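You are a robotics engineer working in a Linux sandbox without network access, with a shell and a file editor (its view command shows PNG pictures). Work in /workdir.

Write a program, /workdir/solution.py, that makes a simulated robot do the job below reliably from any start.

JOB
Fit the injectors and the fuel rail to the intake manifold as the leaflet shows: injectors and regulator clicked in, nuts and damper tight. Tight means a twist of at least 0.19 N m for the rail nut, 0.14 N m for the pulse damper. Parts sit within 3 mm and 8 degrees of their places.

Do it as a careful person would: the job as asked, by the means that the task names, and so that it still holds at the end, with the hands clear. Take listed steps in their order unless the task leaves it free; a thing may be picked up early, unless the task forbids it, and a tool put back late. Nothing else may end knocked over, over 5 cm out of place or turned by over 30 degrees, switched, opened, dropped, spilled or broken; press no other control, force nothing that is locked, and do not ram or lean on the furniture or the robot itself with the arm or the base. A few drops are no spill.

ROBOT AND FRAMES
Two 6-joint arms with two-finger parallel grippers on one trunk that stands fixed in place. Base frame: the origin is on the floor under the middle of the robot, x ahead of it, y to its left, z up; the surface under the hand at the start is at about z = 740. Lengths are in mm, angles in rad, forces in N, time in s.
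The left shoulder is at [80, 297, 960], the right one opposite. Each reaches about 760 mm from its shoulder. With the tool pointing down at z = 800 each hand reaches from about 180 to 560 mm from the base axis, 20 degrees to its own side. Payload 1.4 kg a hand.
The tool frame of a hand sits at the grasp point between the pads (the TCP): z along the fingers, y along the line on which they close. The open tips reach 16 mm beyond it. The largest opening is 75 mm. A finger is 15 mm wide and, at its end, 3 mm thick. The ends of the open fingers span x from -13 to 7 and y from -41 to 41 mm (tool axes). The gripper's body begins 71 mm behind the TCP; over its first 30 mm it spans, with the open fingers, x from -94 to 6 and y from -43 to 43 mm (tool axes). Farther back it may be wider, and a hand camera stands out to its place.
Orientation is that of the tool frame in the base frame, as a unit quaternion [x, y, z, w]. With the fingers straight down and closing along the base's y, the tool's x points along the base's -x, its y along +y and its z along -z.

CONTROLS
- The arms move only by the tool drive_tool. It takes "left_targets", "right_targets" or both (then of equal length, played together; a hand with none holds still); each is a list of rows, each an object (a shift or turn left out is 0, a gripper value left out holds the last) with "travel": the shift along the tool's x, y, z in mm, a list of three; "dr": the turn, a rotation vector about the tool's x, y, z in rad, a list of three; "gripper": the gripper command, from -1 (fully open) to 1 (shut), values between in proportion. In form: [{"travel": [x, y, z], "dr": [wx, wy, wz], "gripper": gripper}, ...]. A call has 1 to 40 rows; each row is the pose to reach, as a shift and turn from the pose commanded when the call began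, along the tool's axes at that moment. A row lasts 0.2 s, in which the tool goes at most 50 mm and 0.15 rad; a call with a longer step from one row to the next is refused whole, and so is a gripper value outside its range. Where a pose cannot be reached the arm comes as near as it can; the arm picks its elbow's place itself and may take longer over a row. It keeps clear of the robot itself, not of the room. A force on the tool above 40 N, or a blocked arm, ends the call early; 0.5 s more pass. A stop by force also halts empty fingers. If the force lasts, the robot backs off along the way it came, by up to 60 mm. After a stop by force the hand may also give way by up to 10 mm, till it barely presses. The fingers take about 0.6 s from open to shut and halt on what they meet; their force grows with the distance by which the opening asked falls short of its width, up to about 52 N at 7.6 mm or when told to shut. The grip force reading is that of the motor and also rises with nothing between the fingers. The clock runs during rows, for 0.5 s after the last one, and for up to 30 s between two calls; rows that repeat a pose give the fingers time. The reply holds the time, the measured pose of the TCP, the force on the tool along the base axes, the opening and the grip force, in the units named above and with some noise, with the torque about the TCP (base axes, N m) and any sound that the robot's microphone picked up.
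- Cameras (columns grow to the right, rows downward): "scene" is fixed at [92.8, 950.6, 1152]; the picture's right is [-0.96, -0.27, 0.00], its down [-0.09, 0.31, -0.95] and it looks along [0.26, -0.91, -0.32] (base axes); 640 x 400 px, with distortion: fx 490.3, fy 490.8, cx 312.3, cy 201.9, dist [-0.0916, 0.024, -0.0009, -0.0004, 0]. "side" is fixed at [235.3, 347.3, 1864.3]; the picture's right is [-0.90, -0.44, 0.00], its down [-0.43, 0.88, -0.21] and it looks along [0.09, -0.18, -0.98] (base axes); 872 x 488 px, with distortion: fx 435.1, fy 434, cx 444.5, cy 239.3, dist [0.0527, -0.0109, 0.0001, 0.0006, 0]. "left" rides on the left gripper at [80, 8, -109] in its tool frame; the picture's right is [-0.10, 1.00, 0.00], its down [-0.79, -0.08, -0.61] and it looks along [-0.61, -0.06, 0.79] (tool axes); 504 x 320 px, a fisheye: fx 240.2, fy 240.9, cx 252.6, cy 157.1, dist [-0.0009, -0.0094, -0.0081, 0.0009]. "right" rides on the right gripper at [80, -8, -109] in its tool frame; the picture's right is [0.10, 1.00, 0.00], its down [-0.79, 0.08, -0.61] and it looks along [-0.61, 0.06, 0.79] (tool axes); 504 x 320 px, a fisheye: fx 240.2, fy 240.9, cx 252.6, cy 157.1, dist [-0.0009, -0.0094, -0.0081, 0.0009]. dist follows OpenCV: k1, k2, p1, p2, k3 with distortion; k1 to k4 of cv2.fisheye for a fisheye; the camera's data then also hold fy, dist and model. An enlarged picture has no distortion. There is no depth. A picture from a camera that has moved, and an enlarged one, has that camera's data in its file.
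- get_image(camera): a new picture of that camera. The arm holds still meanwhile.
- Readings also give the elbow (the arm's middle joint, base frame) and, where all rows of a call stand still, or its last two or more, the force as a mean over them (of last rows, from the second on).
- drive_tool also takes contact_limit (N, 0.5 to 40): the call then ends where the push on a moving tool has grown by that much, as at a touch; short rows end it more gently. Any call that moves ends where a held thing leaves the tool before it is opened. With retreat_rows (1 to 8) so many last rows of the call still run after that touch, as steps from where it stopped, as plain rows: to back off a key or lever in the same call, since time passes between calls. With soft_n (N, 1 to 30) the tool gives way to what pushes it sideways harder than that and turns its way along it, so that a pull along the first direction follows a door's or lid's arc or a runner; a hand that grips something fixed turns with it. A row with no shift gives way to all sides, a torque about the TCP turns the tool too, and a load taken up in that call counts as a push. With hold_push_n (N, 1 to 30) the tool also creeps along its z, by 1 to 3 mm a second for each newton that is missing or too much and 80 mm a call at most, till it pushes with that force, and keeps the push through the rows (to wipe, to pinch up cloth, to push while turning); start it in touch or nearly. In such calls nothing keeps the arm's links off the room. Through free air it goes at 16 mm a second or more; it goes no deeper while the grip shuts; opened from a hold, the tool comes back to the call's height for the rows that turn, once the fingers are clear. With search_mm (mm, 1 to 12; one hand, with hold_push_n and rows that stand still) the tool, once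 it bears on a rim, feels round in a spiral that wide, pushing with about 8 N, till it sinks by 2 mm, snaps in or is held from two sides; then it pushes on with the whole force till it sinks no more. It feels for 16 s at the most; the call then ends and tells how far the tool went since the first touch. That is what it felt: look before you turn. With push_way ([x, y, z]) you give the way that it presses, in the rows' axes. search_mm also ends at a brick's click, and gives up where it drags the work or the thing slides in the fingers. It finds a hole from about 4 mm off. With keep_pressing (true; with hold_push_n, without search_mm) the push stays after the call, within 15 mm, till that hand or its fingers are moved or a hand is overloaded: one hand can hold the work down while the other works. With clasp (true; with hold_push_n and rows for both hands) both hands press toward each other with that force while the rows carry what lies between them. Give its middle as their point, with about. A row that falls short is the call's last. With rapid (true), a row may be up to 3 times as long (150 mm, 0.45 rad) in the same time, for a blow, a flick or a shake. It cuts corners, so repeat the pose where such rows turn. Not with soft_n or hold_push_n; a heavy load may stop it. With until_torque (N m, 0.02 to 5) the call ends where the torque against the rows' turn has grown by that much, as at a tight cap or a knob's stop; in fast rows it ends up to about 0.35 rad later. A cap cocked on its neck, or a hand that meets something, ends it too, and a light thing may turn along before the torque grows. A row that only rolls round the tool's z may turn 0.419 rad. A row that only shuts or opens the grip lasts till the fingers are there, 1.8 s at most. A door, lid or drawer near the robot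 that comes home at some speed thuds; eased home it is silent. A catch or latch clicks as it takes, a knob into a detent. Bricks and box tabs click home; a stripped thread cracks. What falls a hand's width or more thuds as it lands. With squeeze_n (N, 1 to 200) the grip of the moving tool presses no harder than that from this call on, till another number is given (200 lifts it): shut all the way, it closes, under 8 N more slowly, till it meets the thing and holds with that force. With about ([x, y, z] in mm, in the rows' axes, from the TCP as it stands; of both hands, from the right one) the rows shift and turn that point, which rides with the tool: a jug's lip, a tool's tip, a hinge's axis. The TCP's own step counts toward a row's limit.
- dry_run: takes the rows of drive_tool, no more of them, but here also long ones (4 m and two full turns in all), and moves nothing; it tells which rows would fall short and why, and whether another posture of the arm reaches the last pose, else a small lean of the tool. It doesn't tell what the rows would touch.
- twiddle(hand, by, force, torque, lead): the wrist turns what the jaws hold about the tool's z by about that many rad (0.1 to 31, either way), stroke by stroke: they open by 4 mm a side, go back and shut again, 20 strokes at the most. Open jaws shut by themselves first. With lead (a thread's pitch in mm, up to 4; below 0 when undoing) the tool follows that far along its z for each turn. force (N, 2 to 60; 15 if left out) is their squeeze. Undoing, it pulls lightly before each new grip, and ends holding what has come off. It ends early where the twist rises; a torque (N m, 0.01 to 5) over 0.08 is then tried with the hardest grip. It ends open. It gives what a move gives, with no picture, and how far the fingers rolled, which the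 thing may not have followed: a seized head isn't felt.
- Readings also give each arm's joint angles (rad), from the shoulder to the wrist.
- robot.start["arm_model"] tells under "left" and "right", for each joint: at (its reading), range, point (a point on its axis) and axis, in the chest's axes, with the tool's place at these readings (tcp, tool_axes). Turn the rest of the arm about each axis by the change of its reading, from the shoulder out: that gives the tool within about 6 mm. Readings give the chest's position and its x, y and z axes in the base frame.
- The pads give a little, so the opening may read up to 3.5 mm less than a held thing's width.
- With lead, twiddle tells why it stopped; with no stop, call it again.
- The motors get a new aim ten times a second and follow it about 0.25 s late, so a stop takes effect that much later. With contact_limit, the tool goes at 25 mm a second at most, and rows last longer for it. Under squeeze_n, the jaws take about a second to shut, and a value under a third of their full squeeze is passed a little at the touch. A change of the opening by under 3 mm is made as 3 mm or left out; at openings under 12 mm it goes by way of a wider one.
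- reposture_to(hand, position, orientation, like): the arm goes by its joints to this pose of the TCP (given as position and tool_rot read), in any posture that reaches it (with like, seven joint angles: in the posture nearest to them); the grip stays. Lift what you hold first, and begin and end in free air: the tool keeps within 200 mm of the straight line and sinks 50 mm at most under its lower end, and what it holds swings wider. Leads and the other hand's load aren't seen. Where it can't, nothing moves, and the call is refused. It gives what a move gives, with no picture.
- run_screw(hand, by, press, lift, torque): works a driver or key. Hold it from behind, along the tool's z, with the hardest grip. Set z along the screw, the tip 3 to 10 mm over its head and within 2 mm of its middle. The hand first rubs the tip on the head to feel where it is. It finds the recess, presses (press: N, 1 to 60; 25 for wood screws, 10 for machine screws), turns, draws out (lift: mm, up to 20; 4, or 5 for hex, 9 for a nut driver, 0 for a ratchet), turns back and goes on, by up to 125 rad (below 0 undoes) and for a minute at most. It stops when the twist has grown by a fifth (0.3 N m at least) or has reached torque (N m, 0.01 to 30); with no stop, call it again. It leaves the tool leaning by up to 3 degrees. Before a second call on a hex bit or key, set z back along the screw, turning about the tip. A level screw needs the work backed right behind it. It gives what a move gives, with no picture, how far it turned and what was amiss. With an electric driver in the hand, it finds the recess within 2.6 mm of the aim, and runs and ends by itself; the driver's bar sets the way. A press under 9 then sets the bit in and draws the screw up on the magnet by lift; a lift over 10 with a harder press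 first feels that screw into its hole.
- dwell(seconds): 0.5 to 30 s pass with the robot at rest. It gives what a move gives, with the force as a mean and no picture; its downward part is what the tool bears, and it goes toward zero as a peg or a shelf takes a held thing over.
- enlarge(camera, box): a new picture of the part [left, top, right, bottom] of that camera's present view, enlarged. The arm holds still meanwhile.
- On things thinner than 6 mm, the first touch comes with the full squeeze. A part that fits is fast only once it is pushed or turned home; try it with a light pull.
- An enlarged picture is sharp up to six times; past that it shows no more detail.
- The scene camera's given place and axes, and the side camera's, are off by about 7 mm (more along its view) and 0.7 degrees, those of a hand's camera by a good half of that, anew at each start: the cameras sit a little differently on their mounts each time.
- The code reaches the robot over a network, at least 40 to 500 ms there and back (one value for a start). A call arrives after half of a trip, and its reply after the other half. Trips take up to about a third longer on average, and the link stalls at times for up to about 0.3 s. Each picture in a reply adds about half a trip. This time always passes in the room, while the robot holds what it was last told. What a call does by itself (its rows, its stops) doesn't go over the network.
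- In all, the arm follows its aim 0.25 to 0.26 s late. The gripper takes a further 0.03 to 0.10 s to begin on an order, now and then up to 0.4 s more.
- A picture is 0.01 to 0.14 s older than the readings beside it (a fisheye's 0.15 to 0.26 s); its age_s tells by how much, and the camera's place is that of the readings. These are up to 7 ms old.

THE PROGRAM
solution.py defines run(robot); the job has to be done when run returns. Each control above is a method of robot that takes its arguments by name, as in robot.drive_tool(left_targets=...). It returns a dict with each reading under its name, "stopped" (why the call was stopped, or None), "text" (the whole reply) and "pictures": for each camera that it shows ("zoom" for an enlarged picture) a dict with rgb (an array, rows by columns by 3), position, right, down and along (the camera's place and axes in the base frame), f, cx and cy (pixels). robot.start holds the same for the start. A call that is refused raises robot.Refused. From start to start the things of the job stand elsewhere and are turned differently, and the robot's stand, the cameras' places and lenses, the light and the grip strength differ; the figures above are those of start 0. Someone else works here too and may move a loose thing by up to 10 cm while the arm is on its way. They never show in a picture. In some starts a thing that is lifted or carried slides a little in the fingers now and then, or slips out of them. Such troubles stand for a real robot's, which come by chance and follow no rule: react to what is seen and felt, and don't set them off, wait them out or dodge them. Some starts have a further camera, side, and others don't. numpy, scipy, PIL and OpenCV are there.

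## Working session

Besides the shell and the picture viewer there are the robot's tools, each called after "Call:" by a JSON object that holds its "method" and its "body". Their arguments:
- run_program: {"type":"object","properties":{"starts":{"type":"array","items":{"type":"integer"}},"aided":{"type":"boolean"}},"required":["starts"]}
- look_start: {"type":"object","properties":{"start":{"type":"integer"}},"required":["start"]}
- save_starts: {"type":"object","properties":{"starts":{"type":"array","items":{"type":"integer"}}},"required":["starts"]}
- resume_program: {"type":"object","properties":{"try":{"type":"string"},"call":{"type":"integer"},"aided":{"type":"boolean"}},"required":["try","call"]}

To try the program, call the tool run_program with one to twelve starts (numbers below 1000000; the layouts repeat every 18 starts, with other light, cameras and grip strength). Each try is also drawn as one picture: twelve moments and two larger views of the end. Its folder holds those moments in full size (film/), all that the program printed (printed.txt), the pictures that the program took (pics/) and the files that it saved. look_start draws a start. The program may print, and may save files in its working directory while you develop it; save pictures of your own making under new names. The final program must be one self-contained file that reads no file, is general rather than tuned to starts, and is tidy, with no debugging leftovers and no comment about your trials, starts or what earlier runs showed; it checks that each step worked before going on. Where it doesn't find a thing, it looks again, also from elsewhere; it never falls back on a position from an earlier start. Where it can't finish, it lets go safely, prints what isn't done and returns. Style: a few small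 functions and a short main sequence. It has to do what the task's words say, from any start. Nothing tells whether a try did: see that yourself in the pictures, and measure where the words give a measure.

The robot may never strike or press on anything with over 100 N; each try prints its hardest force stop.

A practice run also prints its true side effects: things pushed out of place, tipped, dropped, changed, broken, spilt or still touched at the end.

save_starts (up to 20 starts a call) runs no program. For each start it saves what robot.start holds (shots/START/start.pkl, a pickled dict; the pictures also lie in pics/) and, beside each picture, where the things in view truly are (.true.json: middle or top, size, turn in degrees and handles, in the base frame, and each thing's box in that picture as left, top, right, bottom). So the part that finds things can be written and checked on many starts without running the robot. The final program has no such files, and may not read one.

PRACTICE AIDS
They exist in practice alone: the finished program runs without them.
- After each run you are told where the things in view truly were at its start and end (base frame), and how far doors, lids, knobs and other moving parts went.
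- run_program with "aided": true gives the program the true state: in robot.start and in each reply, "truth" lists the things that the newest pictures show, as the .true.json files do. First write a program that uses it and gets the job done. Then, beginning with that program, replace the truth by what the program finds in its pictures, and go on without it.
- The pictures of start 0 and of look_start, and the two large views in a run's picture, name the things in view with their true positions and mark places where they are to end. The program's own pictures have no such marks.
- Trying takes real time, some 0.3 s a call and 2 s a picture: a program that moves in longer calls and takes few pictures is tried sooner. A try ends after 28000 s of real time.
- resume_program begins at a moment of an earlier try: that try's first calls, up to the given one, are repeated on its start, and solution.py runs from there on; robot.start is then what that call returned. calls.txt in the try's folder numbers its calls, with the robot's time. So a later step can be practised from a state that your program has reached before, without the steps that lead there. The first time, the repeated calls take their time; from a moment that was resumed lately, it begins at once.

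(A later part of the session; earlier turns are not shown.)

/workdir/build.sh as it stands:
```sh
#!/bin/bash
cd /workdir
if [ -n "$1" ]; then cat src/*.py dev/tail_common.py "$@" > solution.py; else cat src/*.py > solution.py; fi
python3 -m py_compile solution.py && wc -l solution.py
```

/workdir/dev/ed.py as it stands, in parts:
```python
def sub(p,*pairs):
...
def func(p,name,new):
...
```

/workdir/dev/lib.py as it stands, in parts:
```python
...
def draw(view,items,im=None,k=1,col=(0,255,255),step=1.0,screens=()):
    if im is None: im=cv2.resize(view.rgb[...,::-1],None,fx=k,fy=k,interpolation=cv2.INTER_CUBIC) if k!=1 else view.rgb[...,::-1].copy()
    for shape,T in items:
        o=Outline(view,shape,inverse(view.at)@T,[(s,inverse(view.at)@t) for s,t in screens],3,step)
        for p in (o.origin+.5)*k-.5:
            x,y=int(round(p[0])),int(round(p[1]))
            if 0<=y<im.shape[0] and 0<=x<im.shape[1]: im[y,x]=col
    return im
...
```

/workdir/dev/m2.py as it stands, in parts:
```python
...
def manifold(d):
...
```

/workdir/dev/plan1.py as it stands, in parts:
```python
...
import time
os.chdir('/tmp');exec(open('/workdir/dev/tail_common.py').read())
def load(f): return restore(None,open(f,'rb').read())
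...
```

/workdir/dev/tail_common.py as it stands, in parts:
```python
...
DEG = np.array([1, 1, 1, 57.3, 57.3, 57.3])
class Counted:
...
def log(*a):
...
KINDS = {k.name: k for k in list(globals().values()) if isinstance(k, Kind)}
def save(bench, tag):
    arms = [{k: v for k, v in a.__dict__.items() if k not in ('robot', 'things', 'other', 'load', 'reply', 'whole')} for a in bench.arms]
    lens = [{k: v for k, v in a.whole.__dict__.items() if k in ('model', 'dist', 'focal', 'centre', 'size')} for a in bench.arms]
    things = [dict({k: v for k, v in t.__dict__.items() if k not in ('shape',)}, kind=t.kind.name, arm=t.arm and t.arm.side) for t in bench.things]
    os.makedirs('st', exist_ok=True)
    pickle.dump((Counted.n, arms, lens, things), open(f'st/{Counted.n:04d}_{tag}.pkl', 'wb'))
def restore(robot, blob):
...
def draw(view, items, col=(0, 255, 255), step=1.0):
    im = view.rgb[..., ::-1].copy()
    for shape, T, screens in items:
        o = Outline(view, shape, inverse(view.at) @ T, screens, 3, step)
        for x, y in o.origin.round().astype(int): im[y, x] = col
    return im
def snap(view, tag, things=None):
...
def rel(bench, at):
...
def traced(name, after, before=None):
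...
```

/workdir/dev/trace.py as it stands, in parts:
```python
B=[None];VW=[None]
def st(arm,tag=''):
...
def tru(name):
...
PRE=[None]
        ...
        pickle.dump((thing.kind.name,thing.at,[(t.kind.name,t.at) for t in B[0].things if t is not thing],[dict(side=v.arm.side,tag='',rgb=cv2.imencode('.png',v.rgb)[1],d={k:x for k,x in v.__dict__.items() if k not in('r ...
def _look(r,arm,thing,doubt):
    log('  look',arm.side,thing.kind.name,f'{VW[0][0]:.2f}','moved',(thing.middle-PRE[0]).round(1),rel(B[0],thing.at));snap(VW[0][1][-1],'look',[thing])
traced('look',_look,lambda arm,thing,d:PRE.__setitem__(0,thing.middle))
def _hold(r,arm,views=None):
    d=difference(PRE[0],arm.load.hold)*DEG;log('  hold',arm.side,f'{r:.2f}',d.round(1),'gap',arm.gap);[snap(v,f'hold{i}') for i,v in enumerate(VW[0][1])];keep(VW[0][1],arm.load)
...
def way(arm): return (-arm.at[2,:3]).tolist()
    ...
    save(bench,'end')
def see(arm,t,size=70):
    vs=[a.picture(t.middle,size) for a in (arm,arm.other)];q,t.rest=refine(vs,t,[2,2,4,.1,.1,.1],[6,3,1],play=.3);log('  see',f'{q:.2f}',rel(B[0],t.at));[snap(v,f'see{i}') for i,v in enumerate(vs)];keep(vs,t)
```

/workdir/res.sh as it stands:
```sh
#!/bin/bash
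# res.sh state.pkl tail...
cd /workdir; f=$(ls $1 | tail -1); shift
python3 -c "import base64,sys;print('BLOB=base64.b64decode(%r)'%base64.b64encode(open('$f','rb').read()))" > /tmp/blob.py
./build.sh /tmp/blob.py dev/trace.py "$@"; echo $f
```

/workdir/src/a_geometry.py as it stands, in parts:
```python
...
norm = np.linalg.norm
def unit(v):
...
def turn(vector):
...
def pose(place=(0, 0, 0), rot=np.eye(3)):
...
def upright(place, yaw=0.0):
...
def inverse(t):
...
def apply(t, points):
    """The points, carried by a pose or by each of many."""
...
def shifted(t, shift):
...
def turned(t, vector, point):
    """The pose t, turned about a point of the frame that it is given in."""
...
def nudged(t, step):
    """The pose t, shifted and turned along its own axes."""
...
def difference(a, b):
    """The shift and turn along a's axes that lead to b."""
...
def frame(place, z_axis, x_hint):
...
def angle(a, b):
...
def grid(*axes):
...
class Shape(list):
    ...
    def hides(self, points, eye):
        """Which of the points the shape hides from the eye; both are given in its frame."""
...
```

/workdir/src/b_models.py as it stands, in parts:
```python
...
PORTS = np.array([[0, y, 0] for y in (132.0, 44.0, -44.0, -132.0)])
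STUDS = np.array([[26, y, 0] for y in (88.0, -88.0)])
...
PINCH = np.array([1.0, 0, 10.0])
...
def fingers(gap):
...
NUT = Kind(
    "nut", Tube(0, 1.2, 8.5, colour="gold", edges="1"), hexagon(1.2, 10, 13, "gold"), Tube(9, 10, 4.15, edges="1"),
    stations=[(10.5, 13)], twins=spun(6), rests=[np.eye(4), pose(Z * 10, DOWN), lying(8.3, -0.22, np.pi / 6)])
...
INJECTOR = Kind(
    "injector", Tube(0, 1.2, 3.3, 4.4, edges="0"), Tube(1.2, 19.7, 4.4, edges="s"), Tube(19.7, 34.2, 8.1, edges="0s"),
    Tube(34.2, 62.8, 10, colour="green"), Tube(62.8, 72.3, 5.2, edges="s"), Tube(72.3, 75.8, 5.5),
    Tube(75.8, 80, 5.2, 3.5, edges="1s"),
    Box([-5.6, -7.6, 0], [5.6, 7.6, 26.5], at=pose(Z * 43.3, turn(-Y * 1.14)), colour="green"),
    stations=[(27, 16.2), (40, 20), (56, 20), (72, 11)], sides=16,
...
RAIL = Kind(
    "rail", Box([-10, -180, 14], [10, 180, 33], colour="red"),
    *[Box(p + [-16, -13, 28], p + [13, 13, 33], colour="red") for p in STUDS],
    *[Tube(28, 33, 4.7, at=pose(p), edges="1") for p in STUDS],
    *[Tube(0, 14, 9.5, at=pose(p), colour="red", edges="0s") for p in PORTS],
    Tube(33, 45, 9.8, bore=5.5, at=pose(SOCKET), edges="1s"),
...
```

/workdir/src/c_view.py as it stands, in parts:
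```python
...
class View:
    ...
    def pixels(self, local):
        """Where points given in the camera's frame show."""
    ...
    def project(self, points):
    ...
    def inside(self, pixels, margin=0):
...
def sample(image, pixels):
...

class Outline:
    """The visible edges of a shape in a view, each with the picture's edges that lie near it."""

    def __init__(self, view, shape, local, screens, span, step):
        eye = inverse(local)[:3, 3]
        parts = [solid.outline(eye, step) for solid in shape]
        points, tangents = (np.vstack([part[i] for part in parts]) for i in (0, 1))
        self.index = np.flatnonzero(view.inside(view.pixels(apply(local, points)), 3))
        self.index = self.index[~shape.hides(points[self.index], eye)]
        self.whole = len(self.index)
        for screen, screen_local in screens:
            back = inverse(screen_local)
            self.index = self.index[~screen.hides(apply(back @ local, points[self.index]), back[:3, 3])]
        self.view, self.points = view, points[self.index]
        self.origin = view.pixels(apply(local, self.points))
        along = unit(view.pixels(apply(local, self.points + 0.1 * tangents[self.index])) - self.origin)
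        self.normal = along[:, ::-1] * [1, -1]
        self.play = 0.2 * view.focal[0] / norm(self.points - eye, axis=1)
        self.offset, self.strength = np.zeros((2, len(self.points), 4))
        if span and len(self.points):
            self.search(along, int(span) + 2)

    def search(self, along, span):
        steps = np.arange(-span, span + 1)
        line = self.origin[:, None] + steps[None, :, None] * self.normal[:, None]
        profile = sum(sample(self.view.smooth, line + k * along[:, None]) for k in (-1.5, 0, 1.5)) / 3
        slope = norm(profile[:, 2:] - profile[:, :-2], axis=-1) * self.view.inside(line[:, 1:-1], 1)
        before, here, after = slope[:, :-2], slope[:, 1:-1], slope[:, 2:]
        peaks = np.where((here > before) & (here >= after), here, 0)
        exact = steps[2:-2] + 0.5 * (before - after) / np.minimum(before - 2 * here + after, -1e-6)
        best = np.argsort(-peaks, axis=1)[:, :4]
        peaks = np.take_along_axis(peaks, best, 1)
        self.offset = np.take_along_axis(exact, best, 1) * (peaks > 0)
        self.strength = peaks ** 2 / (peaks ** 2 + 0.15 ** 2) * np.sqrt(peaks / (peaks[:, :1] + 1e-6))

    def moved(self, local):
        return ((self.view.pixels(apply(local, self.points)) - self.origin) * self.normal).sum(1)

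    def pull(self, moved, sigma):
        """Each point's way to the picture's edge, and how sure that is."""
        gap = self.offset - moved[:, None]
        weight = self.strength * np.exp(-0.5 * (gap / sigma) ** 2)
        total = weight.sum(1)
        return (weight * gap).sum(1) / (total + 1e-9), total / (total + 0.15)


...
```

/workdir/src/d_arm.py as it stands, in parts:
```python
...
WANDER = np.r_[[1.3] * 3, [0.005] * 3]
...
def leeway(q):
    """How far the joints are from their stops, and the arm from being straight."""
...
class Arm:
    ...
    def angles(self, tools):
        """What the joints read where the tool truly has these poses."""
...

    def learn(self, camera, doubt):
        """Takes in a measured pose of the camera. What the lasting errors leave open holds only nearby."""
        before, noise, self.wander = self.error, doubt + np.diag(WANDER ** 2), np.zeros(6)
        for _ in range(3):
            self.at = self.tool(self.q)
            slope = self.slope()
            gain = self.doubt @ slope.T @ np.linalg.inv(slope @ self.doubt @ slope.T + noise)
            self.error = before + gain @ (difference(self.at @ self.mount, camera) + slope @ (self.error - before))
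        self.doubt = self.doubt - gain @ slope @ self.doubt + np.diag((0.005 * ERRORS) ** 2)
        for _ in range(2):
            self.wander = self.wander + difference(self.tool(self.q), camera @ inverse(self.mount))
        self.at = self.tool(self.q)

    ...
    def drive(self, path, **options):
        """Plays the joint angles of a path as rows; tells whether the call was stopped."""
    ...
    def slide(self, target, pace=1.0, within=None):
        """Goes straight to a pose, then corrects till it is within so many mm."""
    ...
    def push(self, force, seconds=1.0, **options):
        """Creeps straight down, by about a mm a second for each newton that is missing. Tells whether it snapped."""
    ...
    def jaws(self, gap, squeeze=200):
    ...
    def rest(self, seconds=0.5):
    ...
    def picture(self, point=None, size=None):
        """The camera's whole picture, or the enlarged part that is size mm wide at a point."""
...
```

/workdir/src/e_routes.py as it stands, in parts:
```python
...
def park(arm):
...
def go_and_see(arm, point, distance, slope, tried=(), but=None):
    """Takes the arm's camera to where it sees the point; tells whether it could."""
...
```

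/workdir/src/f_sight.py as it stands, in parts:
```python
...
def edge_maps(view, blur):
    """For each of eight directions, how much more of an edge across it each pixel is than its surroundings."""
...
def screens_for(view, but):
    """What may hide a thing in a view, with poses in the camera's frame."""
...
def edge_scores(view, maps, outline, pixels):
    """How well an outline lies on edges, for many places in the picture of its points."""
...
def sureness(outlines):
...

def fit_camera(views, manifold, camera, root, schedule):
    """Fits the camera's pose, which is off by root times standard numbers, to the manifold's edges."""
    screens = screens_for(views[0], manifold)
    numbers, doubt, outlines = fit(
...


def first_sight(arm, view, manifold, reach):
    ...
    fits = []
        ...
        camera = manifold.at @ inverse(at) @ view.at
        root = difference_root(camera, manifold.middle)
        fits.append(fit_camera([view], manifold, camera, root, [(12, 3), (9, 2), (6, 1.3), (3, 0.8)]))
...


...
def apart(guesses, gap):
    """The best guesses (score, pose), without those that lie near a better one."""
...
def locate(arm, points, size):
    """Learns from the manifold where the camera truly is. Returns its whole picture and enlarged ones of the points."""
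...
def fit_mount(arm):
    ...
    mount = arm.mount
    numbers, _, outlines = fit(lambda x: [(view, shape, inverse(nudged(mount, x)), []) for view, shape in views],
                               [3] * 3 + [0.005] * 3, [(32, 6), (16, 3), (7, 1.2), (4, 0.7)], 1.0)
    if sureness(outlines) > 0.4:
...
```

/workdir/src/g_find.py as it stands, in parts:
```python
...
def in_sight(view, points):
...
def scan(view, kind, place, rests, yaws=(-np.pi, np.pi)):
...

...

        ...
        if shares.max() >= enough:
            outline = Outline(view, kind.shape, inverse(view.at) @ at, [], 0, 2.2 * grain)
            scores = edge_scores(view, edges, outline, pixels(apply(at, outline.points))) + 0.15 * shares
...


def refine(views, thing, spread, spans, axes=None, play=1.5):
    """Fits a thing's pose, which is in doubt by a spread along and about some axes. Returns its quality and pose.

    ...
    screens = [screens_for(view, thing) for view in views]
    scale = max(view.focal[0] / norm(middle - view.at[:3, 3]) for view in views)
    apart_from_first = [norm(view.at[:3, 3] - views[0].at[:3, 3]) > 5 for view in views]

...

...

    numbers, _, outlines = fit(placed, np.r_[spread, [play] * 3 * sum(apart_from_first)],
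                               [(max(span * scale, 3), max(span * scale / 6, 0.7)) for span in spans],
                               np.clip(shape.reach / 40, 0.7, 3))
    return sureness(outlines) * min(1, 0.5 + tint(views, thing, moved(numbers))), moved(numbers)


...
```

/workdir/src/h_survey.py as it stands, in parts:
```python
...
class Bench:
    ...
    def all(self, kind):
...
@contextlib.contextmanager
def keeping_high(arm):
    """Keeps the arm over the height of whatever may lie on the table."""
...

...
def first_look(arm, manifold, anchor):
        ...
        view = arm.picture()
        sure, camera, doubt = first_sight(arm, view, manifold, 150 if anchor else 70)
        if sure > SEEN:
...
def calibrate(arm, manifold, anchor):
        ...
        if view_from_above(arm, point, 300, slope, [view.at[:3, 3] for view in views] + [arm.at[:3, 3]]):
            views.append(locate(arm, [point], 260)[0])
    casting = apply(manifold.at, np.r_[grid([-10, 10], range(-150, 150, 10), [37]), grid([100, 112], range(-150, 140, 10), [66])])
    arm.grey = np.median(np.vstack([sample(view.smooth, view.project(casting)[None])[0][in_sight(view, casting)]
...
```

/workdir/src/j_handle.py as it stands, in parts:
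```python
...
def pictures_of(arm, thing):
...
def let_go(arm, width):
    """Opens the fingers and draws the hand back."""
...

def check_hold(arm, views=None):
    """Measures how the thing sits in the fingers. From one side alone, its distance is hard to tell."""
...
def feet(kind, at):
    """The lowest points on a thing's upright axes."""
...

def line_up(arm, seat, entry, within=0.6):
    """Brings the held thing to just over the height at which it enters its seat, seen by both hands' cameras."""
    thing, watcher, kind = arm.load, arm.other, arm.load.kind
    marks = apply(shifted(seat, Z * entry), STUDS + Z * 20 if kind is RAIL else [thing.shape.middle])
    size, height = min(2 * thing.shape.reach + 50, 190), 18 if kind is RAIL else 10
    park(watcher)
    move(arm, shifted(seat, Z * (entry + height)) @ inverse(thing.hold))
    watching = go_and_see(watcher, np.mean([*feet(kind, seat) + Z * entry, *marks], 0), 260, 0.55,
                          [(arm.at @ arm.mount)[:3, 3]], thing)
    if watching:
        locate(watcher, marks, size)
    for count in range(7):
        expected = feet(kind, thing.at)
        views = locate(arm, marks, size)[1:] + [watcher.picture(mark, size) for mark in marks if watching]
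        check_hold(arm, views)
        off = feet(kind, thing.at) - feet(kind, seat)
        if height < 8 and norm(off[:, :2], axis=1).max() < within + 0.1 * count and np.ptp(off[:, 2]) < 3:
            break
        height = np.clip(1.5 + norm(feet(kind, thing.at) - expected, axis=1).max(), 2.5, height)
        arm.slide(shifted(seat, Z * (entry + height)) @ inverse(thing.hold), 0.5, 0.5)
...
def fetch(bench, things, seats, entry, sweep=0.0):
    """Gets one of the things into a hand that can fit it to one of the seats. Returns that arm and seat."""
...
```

```bash
cd /workdir; cat runs/016_start0/log.txt | cut -c1-170
```

```text
[ 776   423]   locate left 0.73 [ 0.6 -0.6  1.2]
[ 780   427]   locate right 0.66 [1.2 1.9 4.3]
[ 782   429]   hold right 0.63 [-1.8 -3.1 -0.8  1.3  2.8 -0. ] gap 19.7
[ 791   437]   locate right 0.77 [-1.1  1.1  2.5]
[ 793   439]   hold right 0.62 [-1.4  0.1 -2.8  0.9  2.3 -0.3] gap 19.7
[ 802   447]   locate right 0.70 [-3.  -2.5  6.3]
[ 804   450]   hold right 0.58 [ 2.3  3.3 -4.4  1.2 -3.1  0.3] gap 19.7
[ 812   458]   locate right 0.74 [ 4.8 -1.9  4.6]
[ 814   461]   hold right 0.54 [-1.3  1.  -6.8  0.4  0.6 -0.4] gap 19.7
[ 823   468]   locate right 0.70 [-2.6  2.1 -1. ]
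[ 825   471]   hold right 0.57 [ 0.8 -2.1  2.3  0.6 -1.2 -0.1] gap 19.7
[ 825   471]     lined right tcp [ -0.5 -16.4 163.3] F [-1.1 -0.7 -3.4] M [-0.05 -0.04 -0.03] gap 19.7 load [ -0.5  -0.3 126.6] z[-0.03 -0.01  1.  ] x[ 1.   -0.    0.03]
[ 826   475]     p7 right tcp [  0.9 -15.5 154.5] F [-1.3 -0.6  5.2] M [-0.25 -0.11  0.04] gap 19.7 load [  0.8   0.5 117.8] z[-0.03 -0.01  1.  ] x[1.   0.   0.03]
[ 827   476]     p12 False right tcp [  0.6 -15.8 153.9] F [ 0.   1.6 10.2] M [-0.36 -0.17  0.1 ] gap 19.7 load [  0.6   0.1 117.1] z[-0.04 -0.    1.  ] x[1.   0.01 0.04]
[ 829   478]   seen 0.63 [  1.3  -1.  116.9] z[0.01 0.02 1.  ] x[ 1.   -0.01 -0.01]
[ 829   478]     truth fuel rail [([438.0, -1.0, 882.0], -91.0, 5)]
[ 830   479]     p18 False right tcp [  0.4 -16.2 152.1] F [-2.6  1.8 17.3] M [-0.26  0.    0.12] gap 19.7 load [  0.4  -0.2 115.4] z[-0.04 -0.01  1.  ] x[1.   0.01 0.04]
[ 832   481]   seen 0.63 [  1.5  -1.1 116.5] z[0.   0.02 1.  ] x[ 1.   -0.01 -0.  ]
[ 832   481]     truth fuel rail [([438.0, -1.0, 882.0], -91.0, 5)]
[ 833   482]     p24 False right tcp [  0.3 -16.  151.1] F [-3.  -1.6 21.9] M [-0.32 -0.02  0.1 ] gap 19.7 load [  0.2  -0.  114.3] z[-0.04 -0.01  1.  ] x[1.   0.01 0.04]
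[ 835   484]   seen 0.63 [  1.6  -0.9 116.4] z[0.   0.02 1.  ] x[ 1.   -0.01 -0.  ]
[ 835   484]     truth fuel rail [([438.0, -1.0, 882.0], -91.0, 5)]
[ 836   485]     p30 False right tcp [  0.4 -15.9 150. ] F [-4.9 -1.8 26. ] M [-0.24  0.01  0.13] gap 19.7 load [  0.4   0.1 113.3] z[-0.04 -0.    1.  ] x[1.   0.01 0.04]
[ 838   487]   seen 0.63 [  2.   -0.7 116.2] z[-0.01  0.02  1.  ] x[ 1.   -0.01  0.01]
[ 838   487]     truth fuel rail [([439.0, 0.0, 882.0], -90.0, 6)]
[ 839   489]     relaxed right tcp [  0.5 -15.8 150. ] F [-5.6 -2.3 24.9] M [-0.23  0.02  0.12] gap 19.7 load [  0.6   0.1 113.2] z[-0.04 -0.    1.  ] x[1.   0.01 0.04]
[ 843   491]     truth fuel rail [([439.0, 0.0, 882.0], -90.0, 5)]
[ 845   495] grip right nut h11 t0.15 [ -47.2 -262.4   26.3] z[-0.01 -0.01  1.  ] x[-0.67 -0.74 -0.01]
[ 850   499]   look right nut 0.77 moved [-0.5 -1.1  0.5] [ -47.6 -263.5   26.8] z[-0.02 -0.    1.  ] x[-0.68 -0.74 -0.01]
[ 856   502]   look right nut 0.76 moved [-0.1  0.5  0.4] [ -47.7 -263.    27.2] z[-0.02  0.    1.  ] x[-0.68 -0.74 -0.01]
[ 862   504]     gripped right tcp [ -47.8 -264.    37.6] F [ 0.1  0.6 -0.1] M [-0.05 -0.04 -0.02] gap 11.9 
[ 865   507]   hold right 0.72 [ 0.1 -0.5 -0.3  0.3  0.1 -0.3] gap 11.9
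[ 870   514]   locate left 0.70 [-2.6 -1.7  0.1]
[ 873   516]   locate right 0.67 [-0.9 -2.7 -2.9]
[ 874   517]   hold right 0.61 [ 1.  -1.   1.4 -0.4 -1.4 -1.2] gap 11.9
[ 882   523]   locate right 0.61 [-0.7 -2.3  1.5]
[ 883   523]   hold right 0.59 [-0.9  1.1 -1.2  1.5  1.1 -0.1] gap 11.9
[ 883   524]     lined right tcp [ 25.8 -87.7 165. ] F [-0.6 -0.4 -0.7] M [ 0.02  0.02 -0.02] gap 11.9 load [ 25.6 -87.9 154.4] z[-0.   -0.05  1.  ] x[ 0.7  -0.71 -0.03]
```

```bash
cd /workdir/runs/016_start0/ov; python3 ../../../mont.py /tmp/a.png 4 0.85 0804_hold*.jpg 0825_hold*.jpg 084?_end*.jpg 0883_hold*.jpg
```

```text
(no output)
```

View /tmp/a.png

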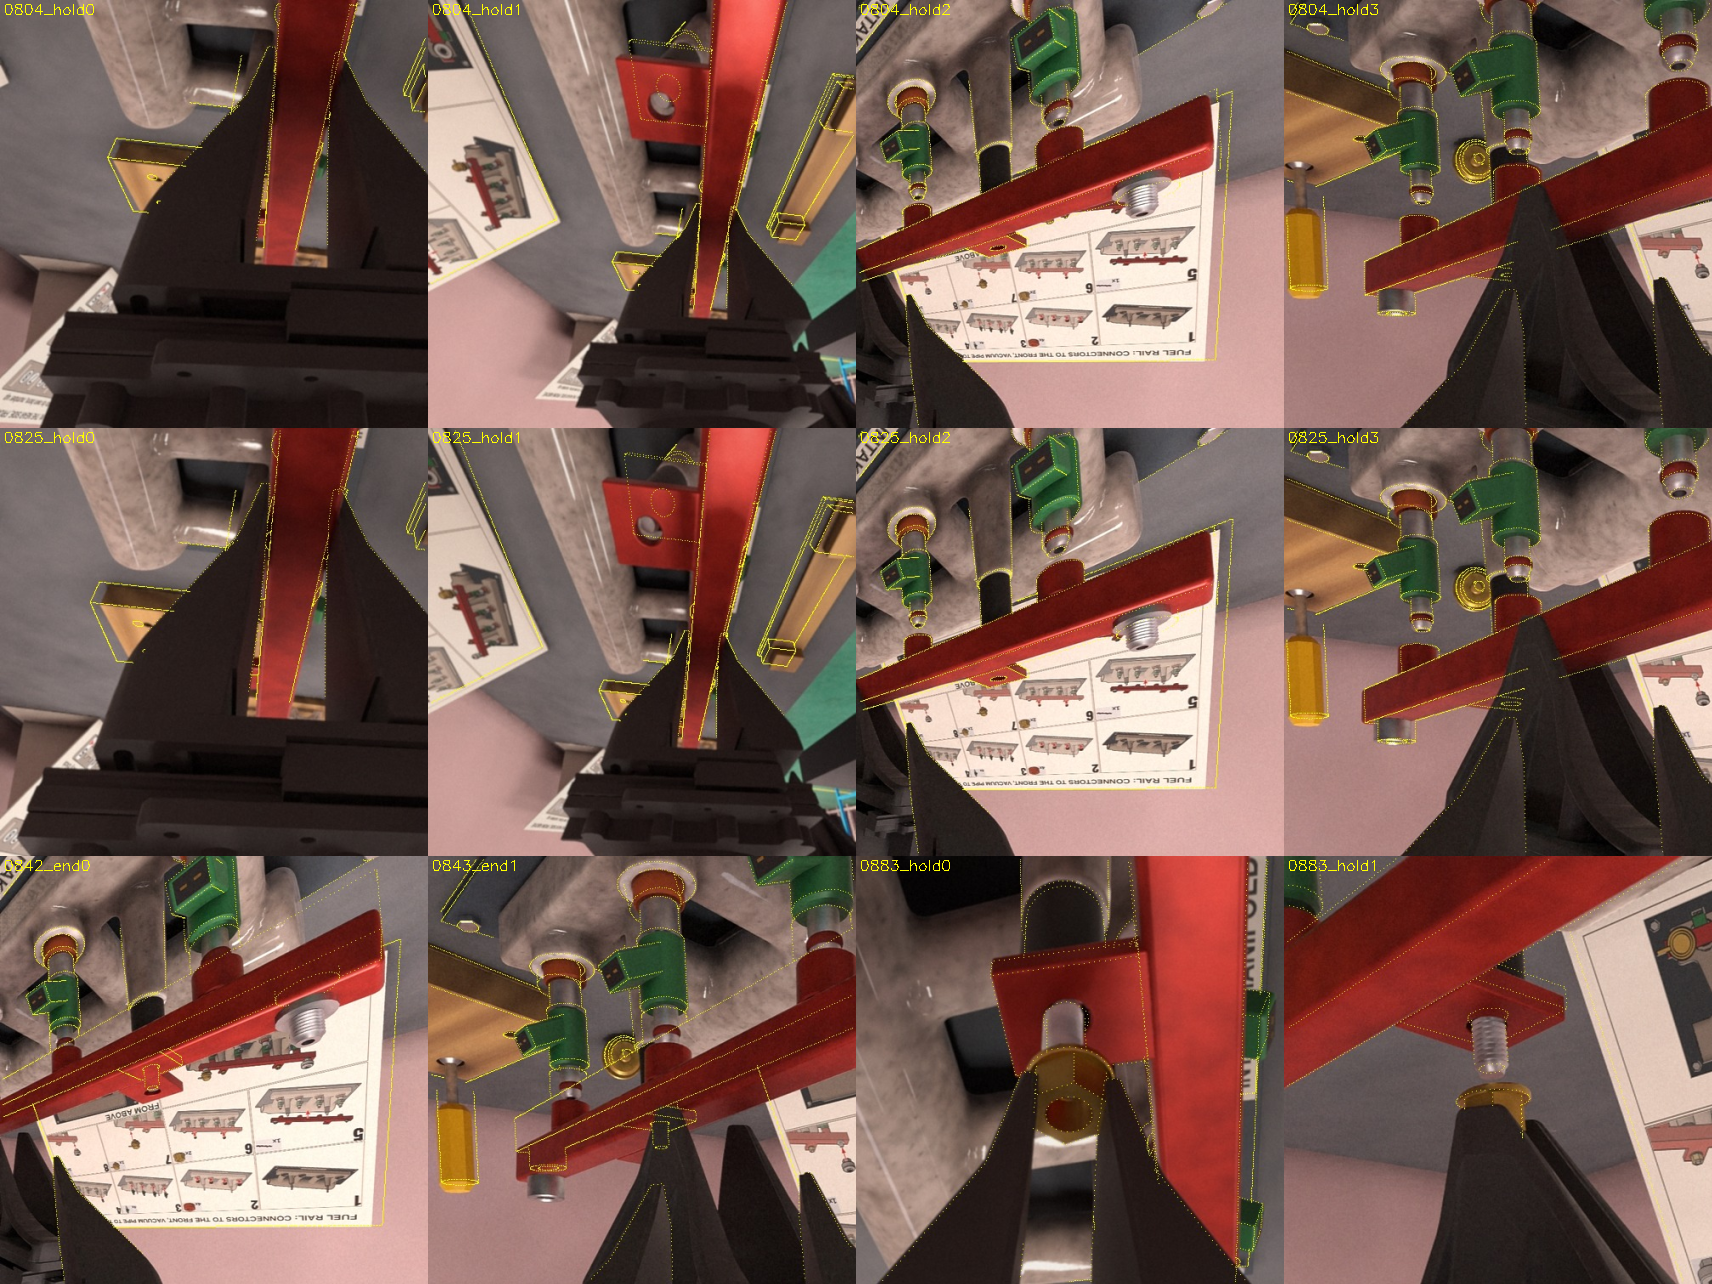

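```bash
cd /workdir; cp -r src /tmp/src_bak; cat > /tmp/e.py <<'EOF'
import sys;sys.path.insert(0,'dev')
from ed import *
func('src/c_view.py','Outline','''
class Outline:
    """The edges of a shape that a view shows, as points. The shape's pose is given in the camera's frame."""

    def __init__(self, view, shape, local, screens=(), step=None):
        self.view, self.shape, self.eye = view, shape, inverse(local)[:3, 3]
        parts = [solid.outline(self.eye, step or np.clip(shape.reach / 40, 0.7, 2.5)) for solid in shape]
        points, tangents = (np.vstack([part[i] for part in parts]) for i in (0, 1))
        index = np.flatnonzero(view.inside(view.pixels(apply(local, points)), 3))
        for screen, at in [(shape, local), *screens]:
            if len(index):
                back = inverse(at)
                index = index[~screen.hides(apply(back @ local, points[index]), back[:3, 3])]
        self.points, self.tangents = points[index], tangents[index]
        self.scale = view.focal[0] / norm(self.points - self.eye, axis=1)
        self.place(local)

    def holds_for(self, local):
        return angle(inverse(local)[:3, 3] - self.shape.middle, self.eye - self.shape.middle) < 0.03

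    def place(self, local):
        self.origin = self.view.pixels(apply(local, self.points))
        self.along = unit(self.view.pixels(apply(local, self.points + 0.1 * self.tangents)) - self.origin)
        self.normal = self.along[:, ::-1] * [1, -1]

    def moved(self, local):
        return ((self.view.pixels(apply(local, self.points)) - self.origin) * self.normal).sum(-1)

    def search(self, span):
        """For each point, the picture's edges within a span: their offsets and strengths, and how sharply to aim."""
        if not len(self.points):
            return np.zeros((0, 4)), np.zeros((0, 4)), np.zeros(0)
        span = np.clip(span * np.median(self.scale), 3, 60)
        steps = np.arange(-int(span) - 2, int(span) + 3)
        line = self.origin[:, None] + steps[None, :, None] * self.normal[:, None]
        profile = sum(sample(self.view.smooth, line + k * self.along[:, None]) for k in (-1.5, 0, 1.5)) / 3
        slope = norm(profile[:, 2:] - profile[:, :-2], axis=-1) * self.view.inside(line[:, 1:-1], 1)
        before, here, after = slope[:, :-2], slope[:, 1:-1], slope[:, 2:]
        peaks = np.where((here > before) & (here >= after), here, 0)
        exact = steps[2:-2] + 0.5 * (before - after) / np.minimum(before - 2 * here + after, -1e-6)
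        best = np.argsort(-peaks, axis=1)[:, :4]
        peaks = np.take_along_axis(peaks, best, 1)
        strength = peaks ** 2 / (peaks ** 2 + 0.15 ** 2) * np.sqrt(peaks / (peaks[:, :1] + 1e-6))
        return np.take_along_axis(exact, best, 1) * (peaks > 0), strength, np.full(len(peaks), max(span / 5.5, 0.75))
''')
func('src/c_view.py','fit','''
def fit(place, spread, spans, start=None):
    """Adjusts numbers, which are zero give or take their spread, till shapes lie on the pictures' edges.

    place(numbers) lists (view, shape, its pose in the camera's frame, what may hide it). Edges are sought
    within each of the spans in turn. Returns the numbers, their covariance and the outlines, each with
    the sureness of its points.
    """
    spread, eye = np.asarray(spread, float), np.eye(len(spread))
    x, outlines = np.zeros(len(spread)) if start is None else start / spread, itertools.repeat(None)
    for span in spans:
        items = place(x * spread)
        outlines = [old if old and old.holds_for(item[2]) else Outline(*item) for old, item in zip(outlines, items)]
        for outline, item in zip(outlines, items):
            outline.place(item[2])
        offset, strength, sharp = (np.concatenate(column) for column in zip(*[o.search(span) for o in outlines]))
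        varied = np.array([[item[2] for item in place((x + e) * spread)] for e in eye * 1e-3])
        slope = np.hstack([outline.moved(varied[:, i]) for i, outline in enumerate(outlines)]).T * 1e3
        play, move = 0.2 * np.concatenate([outline.scale for outline in outlines]), np.zeros(len(x))
        for width in np.geomspace(2.6, 1, 10)[:, None] * sharp:
            gap = offset - (slope @ move)[:, None]
            share = strength * np.exp(-0.5 * (gap / width[:, None]) ** 2)
            sure = share.sum(1) / (share.sum(1) + 0.15)
            weight = 0.5 * sure / (width ** 2 + play ** 2)
            stiffness = slope.T @ (slope * weight[:, None]) + eye
            move += np.linalg.solve(stiffness, slope.T @ (weight * (share * gap).sum(1) / (share.sum(1) + 1e-9)) - x - move)
        x = x + move
    for outline, part in zip(outlines, np.split(sure, np.cumsum([len(outline.points) for outline in outlines]))):
        outline.sure = part
    return x * spread, np.linalg.inv(stiffness) * np.outer(spread, spread), outlines
''')
func('src/f_sight.py','fit_camera','')
func('src/f_sight.py','first_sight','''
def first_sight(view, manifold, reach):
    """The sureness, pose and doubt of a camera, when both it and the manifold's place are hardly known."""
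    maps, guesses, fits = edge_maps(view, 2.2), [], []
    shifts = grid(np.arange(-reach, reach, 4.5), np.arange(-1.4 * reach, 1.4 * reach, 4.5), [0])
    for yaw in np.arange(-0.24, 0.25, 0.04):
        at = manifold.at @ upright([0, 0, 0], yaw)
        outline = Outline(view, manifold.shape, inverse(view.at) @ at, step=14)
        scores = edge_scores(view, maps, outline, view.project(apply(at, outline.points) + shifts[:, None]))
        guesses += [(scores[i], shifted(at, shifts[i])) for i in np.argsort(-scores)[:60]]
    for _, at in apart(guesses, 25)[:8]:
        camera = manifold.at @ inverse(at) @ view.at
        swings = [difference(camera, turned(camera, axis * 1e-3, manifold.middle)) * 70 for axis in np.eye(3)]
        root = np.transpose([*np.eye(6)[:3] * 12, *swings])
        numbers, doubt, outlines = fit(
            lambda x: [(view, manifold.shape, inverse(nudged(camera, root @ x)) @ manifold.at, view.hand)],
            np.ones(6), [22, 16, 10, 5])
        fits.append((sureness(outlines), nudged(camera, root @ numbers), root @ doubt @ root.T))
    return max(fits, key=lambda found: found[0])
''')
func('src/f_sight.py','difference_root','')
func('src/f_sight.py','locate','''
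def play_of(thing):
    """The axes, in a thing's frame, along and about which its pose is in doubt, and by how much."""
    if not thing.arm:
        return pose(thing.shape.middle), [0.6, 0.6, 0.5, 0.004, 0.01, 0.003] if thing.fitted else [2, 2, 4, 0.1, 0.1, 0.1]
    tool, spine = inverse(thing.hold), thing.kind.spine[:3, 2]
    axes = frame(apply(tool, PINCH), spine, np.cross(tool[:3, 1], spine))
    return axes, [3, 1, 5, 0.01, 0.05, 0.03] if thing.kind is RAIL else [2, 1, 2, 0.02, 0.06, 0.08]


def measure(views, thing=None):
    """Fits the cameras, and a thing, to the manifold and to what is fitted to it, all at once. Tells how well."""
    arms, things = list(dict.fromkeys(view.arm for view in views)), views[0].arm.things
    free = [other for other in things if other is thing or other.fitted and other.kind is RAIL]
    shown = [things[0], *free] + [other for other in things if other.fitted and other.kind is INJECTOR and other not in free]
    roots, plays = [arm.root() for arm in arms], [play_of(other) for other in free]
    screens = {(view, other): screens_for(view, other) for view in views for other in shown}

    def poses(x):
        steps = iter(x.reshape(-1, 6))
        at = {arm: nudged(arm.at @ arm.mount, root @ next(steps)) for arm, root in zip(arms, roots)}
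        for other, (axes, _) in zip(free, plays):
            base = at[other.arm] @ inverse(other.arm.mount) @ other.hold if other.arm else other.rest
            at[other] = base @ nudged(axes, next(steps)) @ inverse(axes)
        return at

    def placed(x):
        at = poses(x)
        backs = {arm: inverse(at[arm]) for arm in arms}
        return [(view, other.shape, backs[view.arm] @ at.get(other, other.rest), screens[view, other])
                for view in views for other in shown]

    spread, best = np.concatenate([np.ones(6 * len(arms))] + [play for _, play in plays]), (0,)
    for start in np.r_[0, np.ones(5)][:, None] * np.random.default_rng(0).normal(0, spread, (6, len(spread))):
        numbers, doubt, outlines = fit(placed, spread, [9, 5, 2.5, 1.2], start)
        groups = [[o for o in outlines if o.view.arm is arm and o.shape is not (thing and thing.shape)] for arm in arms]
        groups += [outlines[shown.index(thing)::len(shown)]] if thing else []
        best = max(best, (min(sureness(group) for group in groups), numbers, doubt), key=lambda found: found[0])
        if best[0] > 0.5:
            break
    if best[0] > 0.38:
        at = poses(best[1])
        for i, (arm, root) in enumerate(zip(arms, roots)):
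            arm.learn(at[arm], root @ best[2][6 * i:6 * i + 6, 6 * i:6 * i + 6] @ root.T)
        for other in free:
            other.rest, other.hold = at[other], inverse(other.arm.at) @ at[other] if other.arm else None
        for view in views:
            view.at = at[view.arm]
    return best[0]


def pictures(arm, points, size):
    """A whole picture, and enlarged ones of those points that the camera can see."""
    arm.rest()
    whole = arm.picture()
    return [whole] + [arm.picture(point, size) for point in np.array(points)[in_sight(whole, points)]]
''')
sub('src/f_sight.py',("[3] * 3 + [0.005] * 3, [(32, 6), (16, 3), (7, 1.2), (4, 0.7)], 1.0)","[3] * 3 + [0.005] * 3, [8, 4, 1.8, 1])"),
 ("(view, shape, inverse(nudged(mount, x)), []) for","(view, shape, inverse(nudged(mount, x)), [], 1.0) for"))
sub('src/g_find.py',("inverse(view.at) @ at, [], 0, 2.2 * grain)","inverse(view.at) @ at, step=2.2 * grain)"),
('''    scale = max(view.focal[0] / norm(middle - view.at[:3, 3]) for view in views)
''',''),
('''sum(apart_from_first)],
                               [(max(span * scale, 3), max(span * scale / 6, 0.7)) for span in spans],
                               np.clip(shape.reach / 40, 0.7, 3))''','sum(apart_from_first)], spans)'))
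sub('src/h_survey.py',('first_sight(arm, view','first_sight(view'),('''            views.append(locate(arm, [point], 260)[0])
''','''            whole, *enlarged = pictures(arm, [point], 260)
            measure([whole, *enlarged])
            views.append(whole)
'''))
sub('src/d_arm.py',('''    def learn(self''','''    def root(self):
        """The camera's pose is off by this matrix times standard numbers."""
        slope = self.slope()
        return 1.5 * np.linalg.cholesky(slope @ self.doubt @ slope.T + np.diag(WANDER ** 2))

    def learn(self'''))
func('src/j_handle.py','check_hold','''
def check_hold(arm):
    """Measures how the thing sits in the fingers. From this one side, its distance is hard to tell."""
    thing = arm.load
    axes, spread = play_of(thing)
    quality, at = refine(pictures_of(arm, thing), thing, np.multiply(spread, [0.3, 0.3, 0.3, 1, 1, 1]), [5, 2.5, 1], thing.at @ axes)
    thing.hold = inverse(arm.at) @ at
    return quality
''')
func('src/j_handle.py','line_up','''
def line_up(arm, seat, entry, within=0.6):
    """Brings the held thing to just over the height at which it enters its seat, seen by both hands' cameras."""
    thing, watcher, kind = arm.load, arm.other, arm.load.kind
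    marks = apply(shifted(seat, Z * entry), STUDS + Z * 20 if kind is RAIL else [thing.shape.middle])
    size, height = min(2 * thing.shape.reach + 50, 190), 18 if kind is RAIL else 10
    park(watcher)
    move(arm, shifted(seat, Z * (entry + height)) @ inverse(thing.hold))
    watching = go_and_see(watcher, np.mean([*feet(kind, seat) + Z * entry, *marks], 0), 260, 0.55,
                          [(arm.at @ arm.mount)[:3, 3]], thing)
    for count in range(7):
        expected = feet(kind, thing.at)
        measure([view for one in [arm, watcher][:1 + watching] for view in pictures(one, marks, size)], thing)
        off = feet(kind, thing.at) - feet(kind, seat)
        if height < 8 and norm(off[:, :2], axis=1).max() < within + 0.1 * count and np.ptp(off[:, 2]) < 3:
            break
        height = np.clip(1.5 + norm(feet(kind, thing.at) - expected, axis=1).max(), 2.5, height)
        arm.slide(shifted(seat, Z * (entry + height)) @ inverse(thing.hold), 0.5, 0.5)
''')
sub('dev/tail_common.py',("Outline(view, shape, inverse(view.at) @ T, screens, 3, step)","Outline(view, shape, inverse(view.at) @ T, screens, step)"))
sub('dev/lib.py',("for s,t in screens],3,step)","for s,t in screens],step)"))
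s=open('dev/trace.py').read()
a=s.index('def _hold');b=s.index('def _gr')
s=s[:a]+'''def _hold(r,arm):
    d=difference(PRE[0],arm.load.hold)*DEG;log('  hold',arm.side,f'{r:.2f}',d.round(1),'gap',arm.gap);[snap(v,f'hold{i}') for i,v in enumerate(VW[0][1])]
traced('check_hold',_hold,lambda arm:PRE.__setitem__(0,arm.load.hold))
def _m0(views,thing=None): PRE[0]=({v.arm:v.arm.at for v in views},thing and thing.hold,time.time());dump(views,thing)
def _m1(r,views,thing=None):
    log('  measure',f'{r:.2f} {time.time()-PRE[0][2]:.1f}s',*[f'{a.side[0]}{(a.at[:3,3]-t[:3,3]).round(1)}' for a,t in PRE[0][0].items()],*([f'hold{(difference(PRE[0][1],thing.hold)*DEG).round(1)}'] if thing and thing.arm else []),rel(B[0],thing.at) if thing else '')
    [snap(v,f'm{i}') for i,v in enumerate(views) if v.model!='fisheye' or r<.5]
def dump(views,thing):
    os.makedirs('kv',exist_ok=True);save(B[0],'m','kv')
    pickle.dump((thing and B[0].things.index(thing),[dict(side=v.arm.side,rgb=cv2.imencode('.jpg',v.rgb,[cv2.IMWRITE_JPEG_QUALITY,97,cv2.IMWRITE_JPEG_SAMPLING_FACTOR,cv2.IMWRITE_JPEG_SAMPLING_FACTOR_444])[1],d={k:x for k,x in v.__dict__.items() if k not in('rgb','smooth','arm','hand')}) for v in views]),open(f'kv/{Counted.n:04d}_v.pkl','wb'))
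traced('measure',_m1,_m0)
'''+s[b:]
a=s.index('def keep');b=s.index('def _look');s=s[:a]+s[b:]
s=s[:s.index('def see(')]+'''def see(arm,t,size=70):
    measure([v for a in (arm,arm.other) for v in pictures(a,apply(t.at,STUDS+Z*20) if t.kind is RAIL else [t.middle],size)],t)
'''
open('dev/trace.py','w').write(s)
sub('dev/tail_common.py',("def save(bench, tag):","def save(bench, tag, where='st'):"),("os.makedirs('st', exist_ok=True)","os.makedirs(where, exist_ok=True)"),("f'st/{Counted","f'{where}/{Counted"))
EOF
python3 /tmp/e.py; grep -n "locate\|arm.sure" src/*.py
cat > dev/e3.py <<'EOF'
def body(b):
    seat=b.manifold.at@pose(Z*103);t=b.all(RAIL)[0];arm=t.arm
    for x in b.all(INJECTOR): x.rest=b.manifold.at@pose(PORTS[norm(apply(b.manifold.at,PORTS)-x.at[:3,3],axis=1).argmin()]+Z*36)
    line_up(arm,seat,17,.9);st(arm,'lined');save(b,'lined')
    arm.push(7,3.5);st(arm,'p7');see(arm,t,190);tru('fuel rail')
    for f in (12,20):
        s=arm.push(f);st(arm,f'p{f} {s}')
    see(arm,t,190);tru('fuel rail')
    arm.push(1);st(arm,'p1')
    let_go(arm,arm.width);see(arm,t,190);t.fitted=True
    tru('fuel rail');save(b,'rail')
    seats=b.manifold.at@pose(STUDS+Z*148)
    arm,seat=fetch(b,b.all(NUT),seats,0,1.05);t=arm.load;save(b,'fetched')
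    line_up(arm,seat,0,.5);st(arm,'lined');save(b,'lined')
EOF
./res.sh 'runs/015_start0/st/0770*' dev/e3.py
```

```text
1738 solution.py
runs/015_start0/st/0770_fetched.pkl
```

Call:
{"method": "resume_program", "body": {"try": "015_start0", "call": 770, "aided": true}}

```text
start 0: the program ran to its end; ended at 1219 s after 97 calls; force stops 0; side effects: fr nut0 is still touched; picture: runs/017_start0/film.png
truly, at the start (base frame, mm): injector seal middle [427.0, 391.0, 772.0], turned -90.0 degrees; injector seal middle [452.0, 359.0, 772.0], turned -90.0 degrees; injector seal middle [428.0, 327.0, 772.0], turned -90.0 degrees; injector seal middle [452.0, 295.0, 772.0], turned -90.0 degrees; rail spacer middle [319.0, -248.0, 783.0], turned -103.0 degrees; rail spacer middle [308.0, -297.0, 783.0], turned -103.0 degrees; fuel rail middle [314.0, 38.0, 777.0], turned -90.0 degrees; fuel injector middle [364.0, 306.0, 749.0], turned -13.0 degrees; fuel injector middle [533.0, 253.0, 749.0], turned -42.0 degrees; fuel injector middle [297.0, 401.0, 749.0], turned -86.0 degrees; fuel injector middle [378.0, 73.0, 753.0], turned -173.0 degrees; rail nut middle [377.0, -261.0, 771.0], turned -103.0 degrees; rail nut middle [366.0, -310.0, 771.0], turned -103.0 degrees; pressure regulator middle [573.0, -301.0, 758.0], turned 25.0 degrees; pulse damper middle [328.0, -346.0, 781.0], turned -103.0 degrees; yellow nut driver middle [441.0, -365.0, 808.0], turned -103.0 degrees
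truly, at the end (base frame, mm): injector seal middle [425.0, -44.0, 789.0], turned -62.0 degrees; injector seal middle [425.0, 44.0, 789.0], turned -134.0 degrees; injector seal middle [425.0, -132.0, 789.0], turned -124.0 degrees; injector seal middle [425.0, 132.0, 789.0], turned 47.0 degrees; rail spacer middle [451.0, -88.0, 855.0], turned -56.0 degrees; rail spacer middle [451.0, 87.0, 855.0], turned 2.0 degrees; fuel rail middle [439.0, 0.0, 867.0], turned -90.0 degrees; fuel injector middle [416.0, -44.0, 816.0], turned -89.0 degrees; fuel injector middle [416.0, 44.0, 816.0], turned -92.0 degrees; fuel injector middle [416.0, -132.0, 816.0], turned -90.0 degrees; fuel injector middle [416.0, 132.0, 816.0], turned -90.0 degrees; rail nut middle [450.0, -89.0, 896.0], turned -29.0 degrees; rail nut middle [366.0, -310.0, 771.0], turned -103.0 degrees; pressure regulator middle [573.0, -301.0, 758.0], turned 25.0 degrees; pulse damper middle [328.0, -346.0, 781.0], turned -103.0 degrees; rail rest middle [300.0, 38.0, 754.0], turned -90.0 degrees
```

```bash
cd /workdir; cat runs/017_start0/log.txt | cut -c1-210
```

```text
[ 779    10]   measure 0.53 0.5s r[-0.7 -1.  -1.6] l[ 0.4 -0.4  0.2] hold[ 0.5  0.2  5.   1.3  1.7 -1.4] [  1.2  -1.1 142. ] z[ 0.02 -0.03  1.  ] x[ 1.   -0.02 -0.02]
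[ 791    20]   measure 0.63 0.5s r[ 0.9 -0.7  3.7] l[-0.2 -0.   0.2] hold[-0.9  0.1 -4.1 -0.9  0.2  1.1] [  0.6  -0.1 129.3] z[-0. -0.  1.] x[1.   0.01 0.  ]
[ 803    30]   measure 0.62 0.5s r[-0.5  0.7  0.1] l[-0.  -0.  -0.1] hold[ 0.1  0.3 -0.2  0.1 -0.3  0.1] [  0.1   0.2 123.5] z[-0.01  0.    1.  ] x[1.   0.   0.01]
[ 803    30]     lined right tcp [ -0.4 -19.1 145.9] F [-1.3 -0.6 -2.5] M [-0.03 -0.05 -0.02] gap 19.7 load [  0.1   0.2 123.5] z[-0.01  0.    1.  ] x[1.   0.   0.01]
[ 804    34]     p7 right tcp [  0.3 -18.5 124.4] F [1.6 1.1 6.8] M [-0.18 -0.05 -0.01] gap 19.7 load [  0.8   0.7 102. ] z[-0.01  0.    1.  ] x[1.   0.   0.01]
[ 811    41]   measure 0.58 0.5s r[-1.   1.4 -0.5] l[-0.7  0.1  0.5] hold[ 1.7 -0.2  2.5  0.8 -2.2 -0.9] [  0.1   0.7 103.5] z[-0.02 -0.    1.  ] x[1.   0.   0.02]
[ 811    42]     truth fuel rail [([440.0, 1.0, 867.0], -90.0, 1)]
[ 812    44]     p12 False right tcp [ -0.8 -17.2 123.1] F [-1.8 -1.5  9.8] M [ 0.   -0.1   0.05] gap 19.7 load [  0.5   1.8 103. ] z[-0.01 -0.    1.  ] x[1.   0.   0.01]
[ 813    46]     p20 False right tcp [ -0.9 -18.1 121.6] F [-3.3 -0.9 17.6] M [ 0.01 -0.17  0.07] gap 19.7 load [  0.5   0.8 101.4] z[-0.02 -0.    1.  ] x[1.   0.   0.02]
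[ 820    53]   measure 0.62 0.5s r[-0.3  0.4  1.4] l[-0.3 -0.1  0.2] hold[-0.4  0.   0.9 -0.   1.2 -0.3] [  0.    0.7 103.6] z[-0.02 -0.    1.  ] x[1.   0.01 0.02]
[ 820    54]     truth fuel rail [([439.0, 1.0, 867.0], -90.0, 2)]
[ 821    56]     p1 right tcp [ -1.  -17.1 125.4] F [-5.8 -4.2  1.7] M [ 0.08 -0.06  0.03] gap 19.7 load [  0.3   1.9 106.1] z[-0.02 -0.    1.  ] x[1.   0.01 0.02]
[ 830    61]   measure 0.62 0.4s r[ 1.5 -0.6 -1.7] l[ 0.8  0.1 -0.5] [  0.7   0.1 102.6] z[-0.03  0.    1.  ] x[ 1.   -0.    0.03]
[ 830    61]     truth fuel rail [([439.0, 0.0, 867.0], -90.0, 3)]
[ 831    64] grip right nut h11 t0.15 [ -47.2 -262.4   26.3] z[-0.01 -0.01  1.  ] x[-0.67 -0.74 -0.01]
[ 836    66]   look right nut 0.77 moved [-1.6 -1.8 -0.5] [ -48.7 -264.2   25.8] z[-0.01 -0.    1.  ] x[-0.68 -0.73 -0.01]
[ 841    68]   look right nut 0.77 moved [ 0.1  1.6 -0.1] [ -48.6 -262.6   25.7] z[-0.02  0.    1.  ] x[-0.67 -0.74 -0.01]
[ 845    70]     gripped right tcp [ -48.2 -262.9   35.6] F [ 0.5 -0.7  1.6] M [-0.03 -0.01  0.  ] gap 11.9 
[ 848    72]   hold right 0.73 [ 0.2 -0.5 -0.4  0.3  0.  -0.6] gap 11.9
[ 856    82]   measure 0.66 0.4s r[-0.8 -0.   1.7] l[-0.1 -0.2  0.2] hold[ 0.4 -0.5  0.6  0.   0.1 -0.2] [ 22.2 -89.4 161.5] z[ 0.   -0.01  1.  ] x[ 0.49 -0.87 -0.  ]
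[ 867    89]   measure 0.66 0.3s r[ 0.2  0.1 -0.8] l[ 0.   0.5 -0.3] hold[ 0.2  0.   0.1  0.1  0.1 -1. ] [ 25.7 -88.3 150.5] z[ 0. -0.  1.] x[ 0.49 -0.87 -0.  ]
[ 867    89]     lined right tcp [ 26.2 -87.1 160.7] F [3.2 1.5 0.4] M [0.   0.02 0.01] gap 11.9 load [ 25.7 -88.3 150.5] z[ 0. -0.  1.] x[ 0.49 -0.87 -0.  ]
```

```bash
cd /workdir; cat > dev/e4.py <<'EOF'
def stroke(arm,point,a,rate=.13,**o):
    path=arm.angles(np.array([turned(arm.at,-Z*s,point) for s in np.linspace(0,a,int(abs(a)/rate)+2)[1:]]))
    if 'hold_push_n' in o: o['push_way']=way(arm)
    s=arm.drive(path,**o);return s
def body(b):
    t=b.all(NUT)[0];arm=t.arm;c=apply(b.manifold.at,STUDS[1])
    log(arm.q,[ (round(a,1),round(float(leeway(arm.angles(turned(arm.at,-Z*a,c)))),2)) for a in np.arange(-3,3.1,.5)])
    arm.push(4,2);st(arm,'p4');see(arm,t);tru('rail nut')
    for k in range(2):
        stroke(arm,c,1.047,hold_push_n=4);st(arm,'turned');tru('rail nut')
    see(arm,t);tru('rail nut')
    for k in range(8):
        arm.jaws(13+9);st(arm,'open')
        stroke(arm,c,-2.094);st(arm,'back')
        arm.jaws(0);st(arm,'shut')
        s=stroke(arm,c,2.094,hold_push_n=3,until_torque=.25);st(arm,f'turned {s}')
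        if k%2: see(arm,t);tru('rail nut')
        if s: break
    log(arm.reply['text'])
EOF
./res.sh 'runs/017_start0/st/*lined*' dev/e4.py
```

```text
1743 solution.py
runs/017_start0/st/0867_lined.pkl
```

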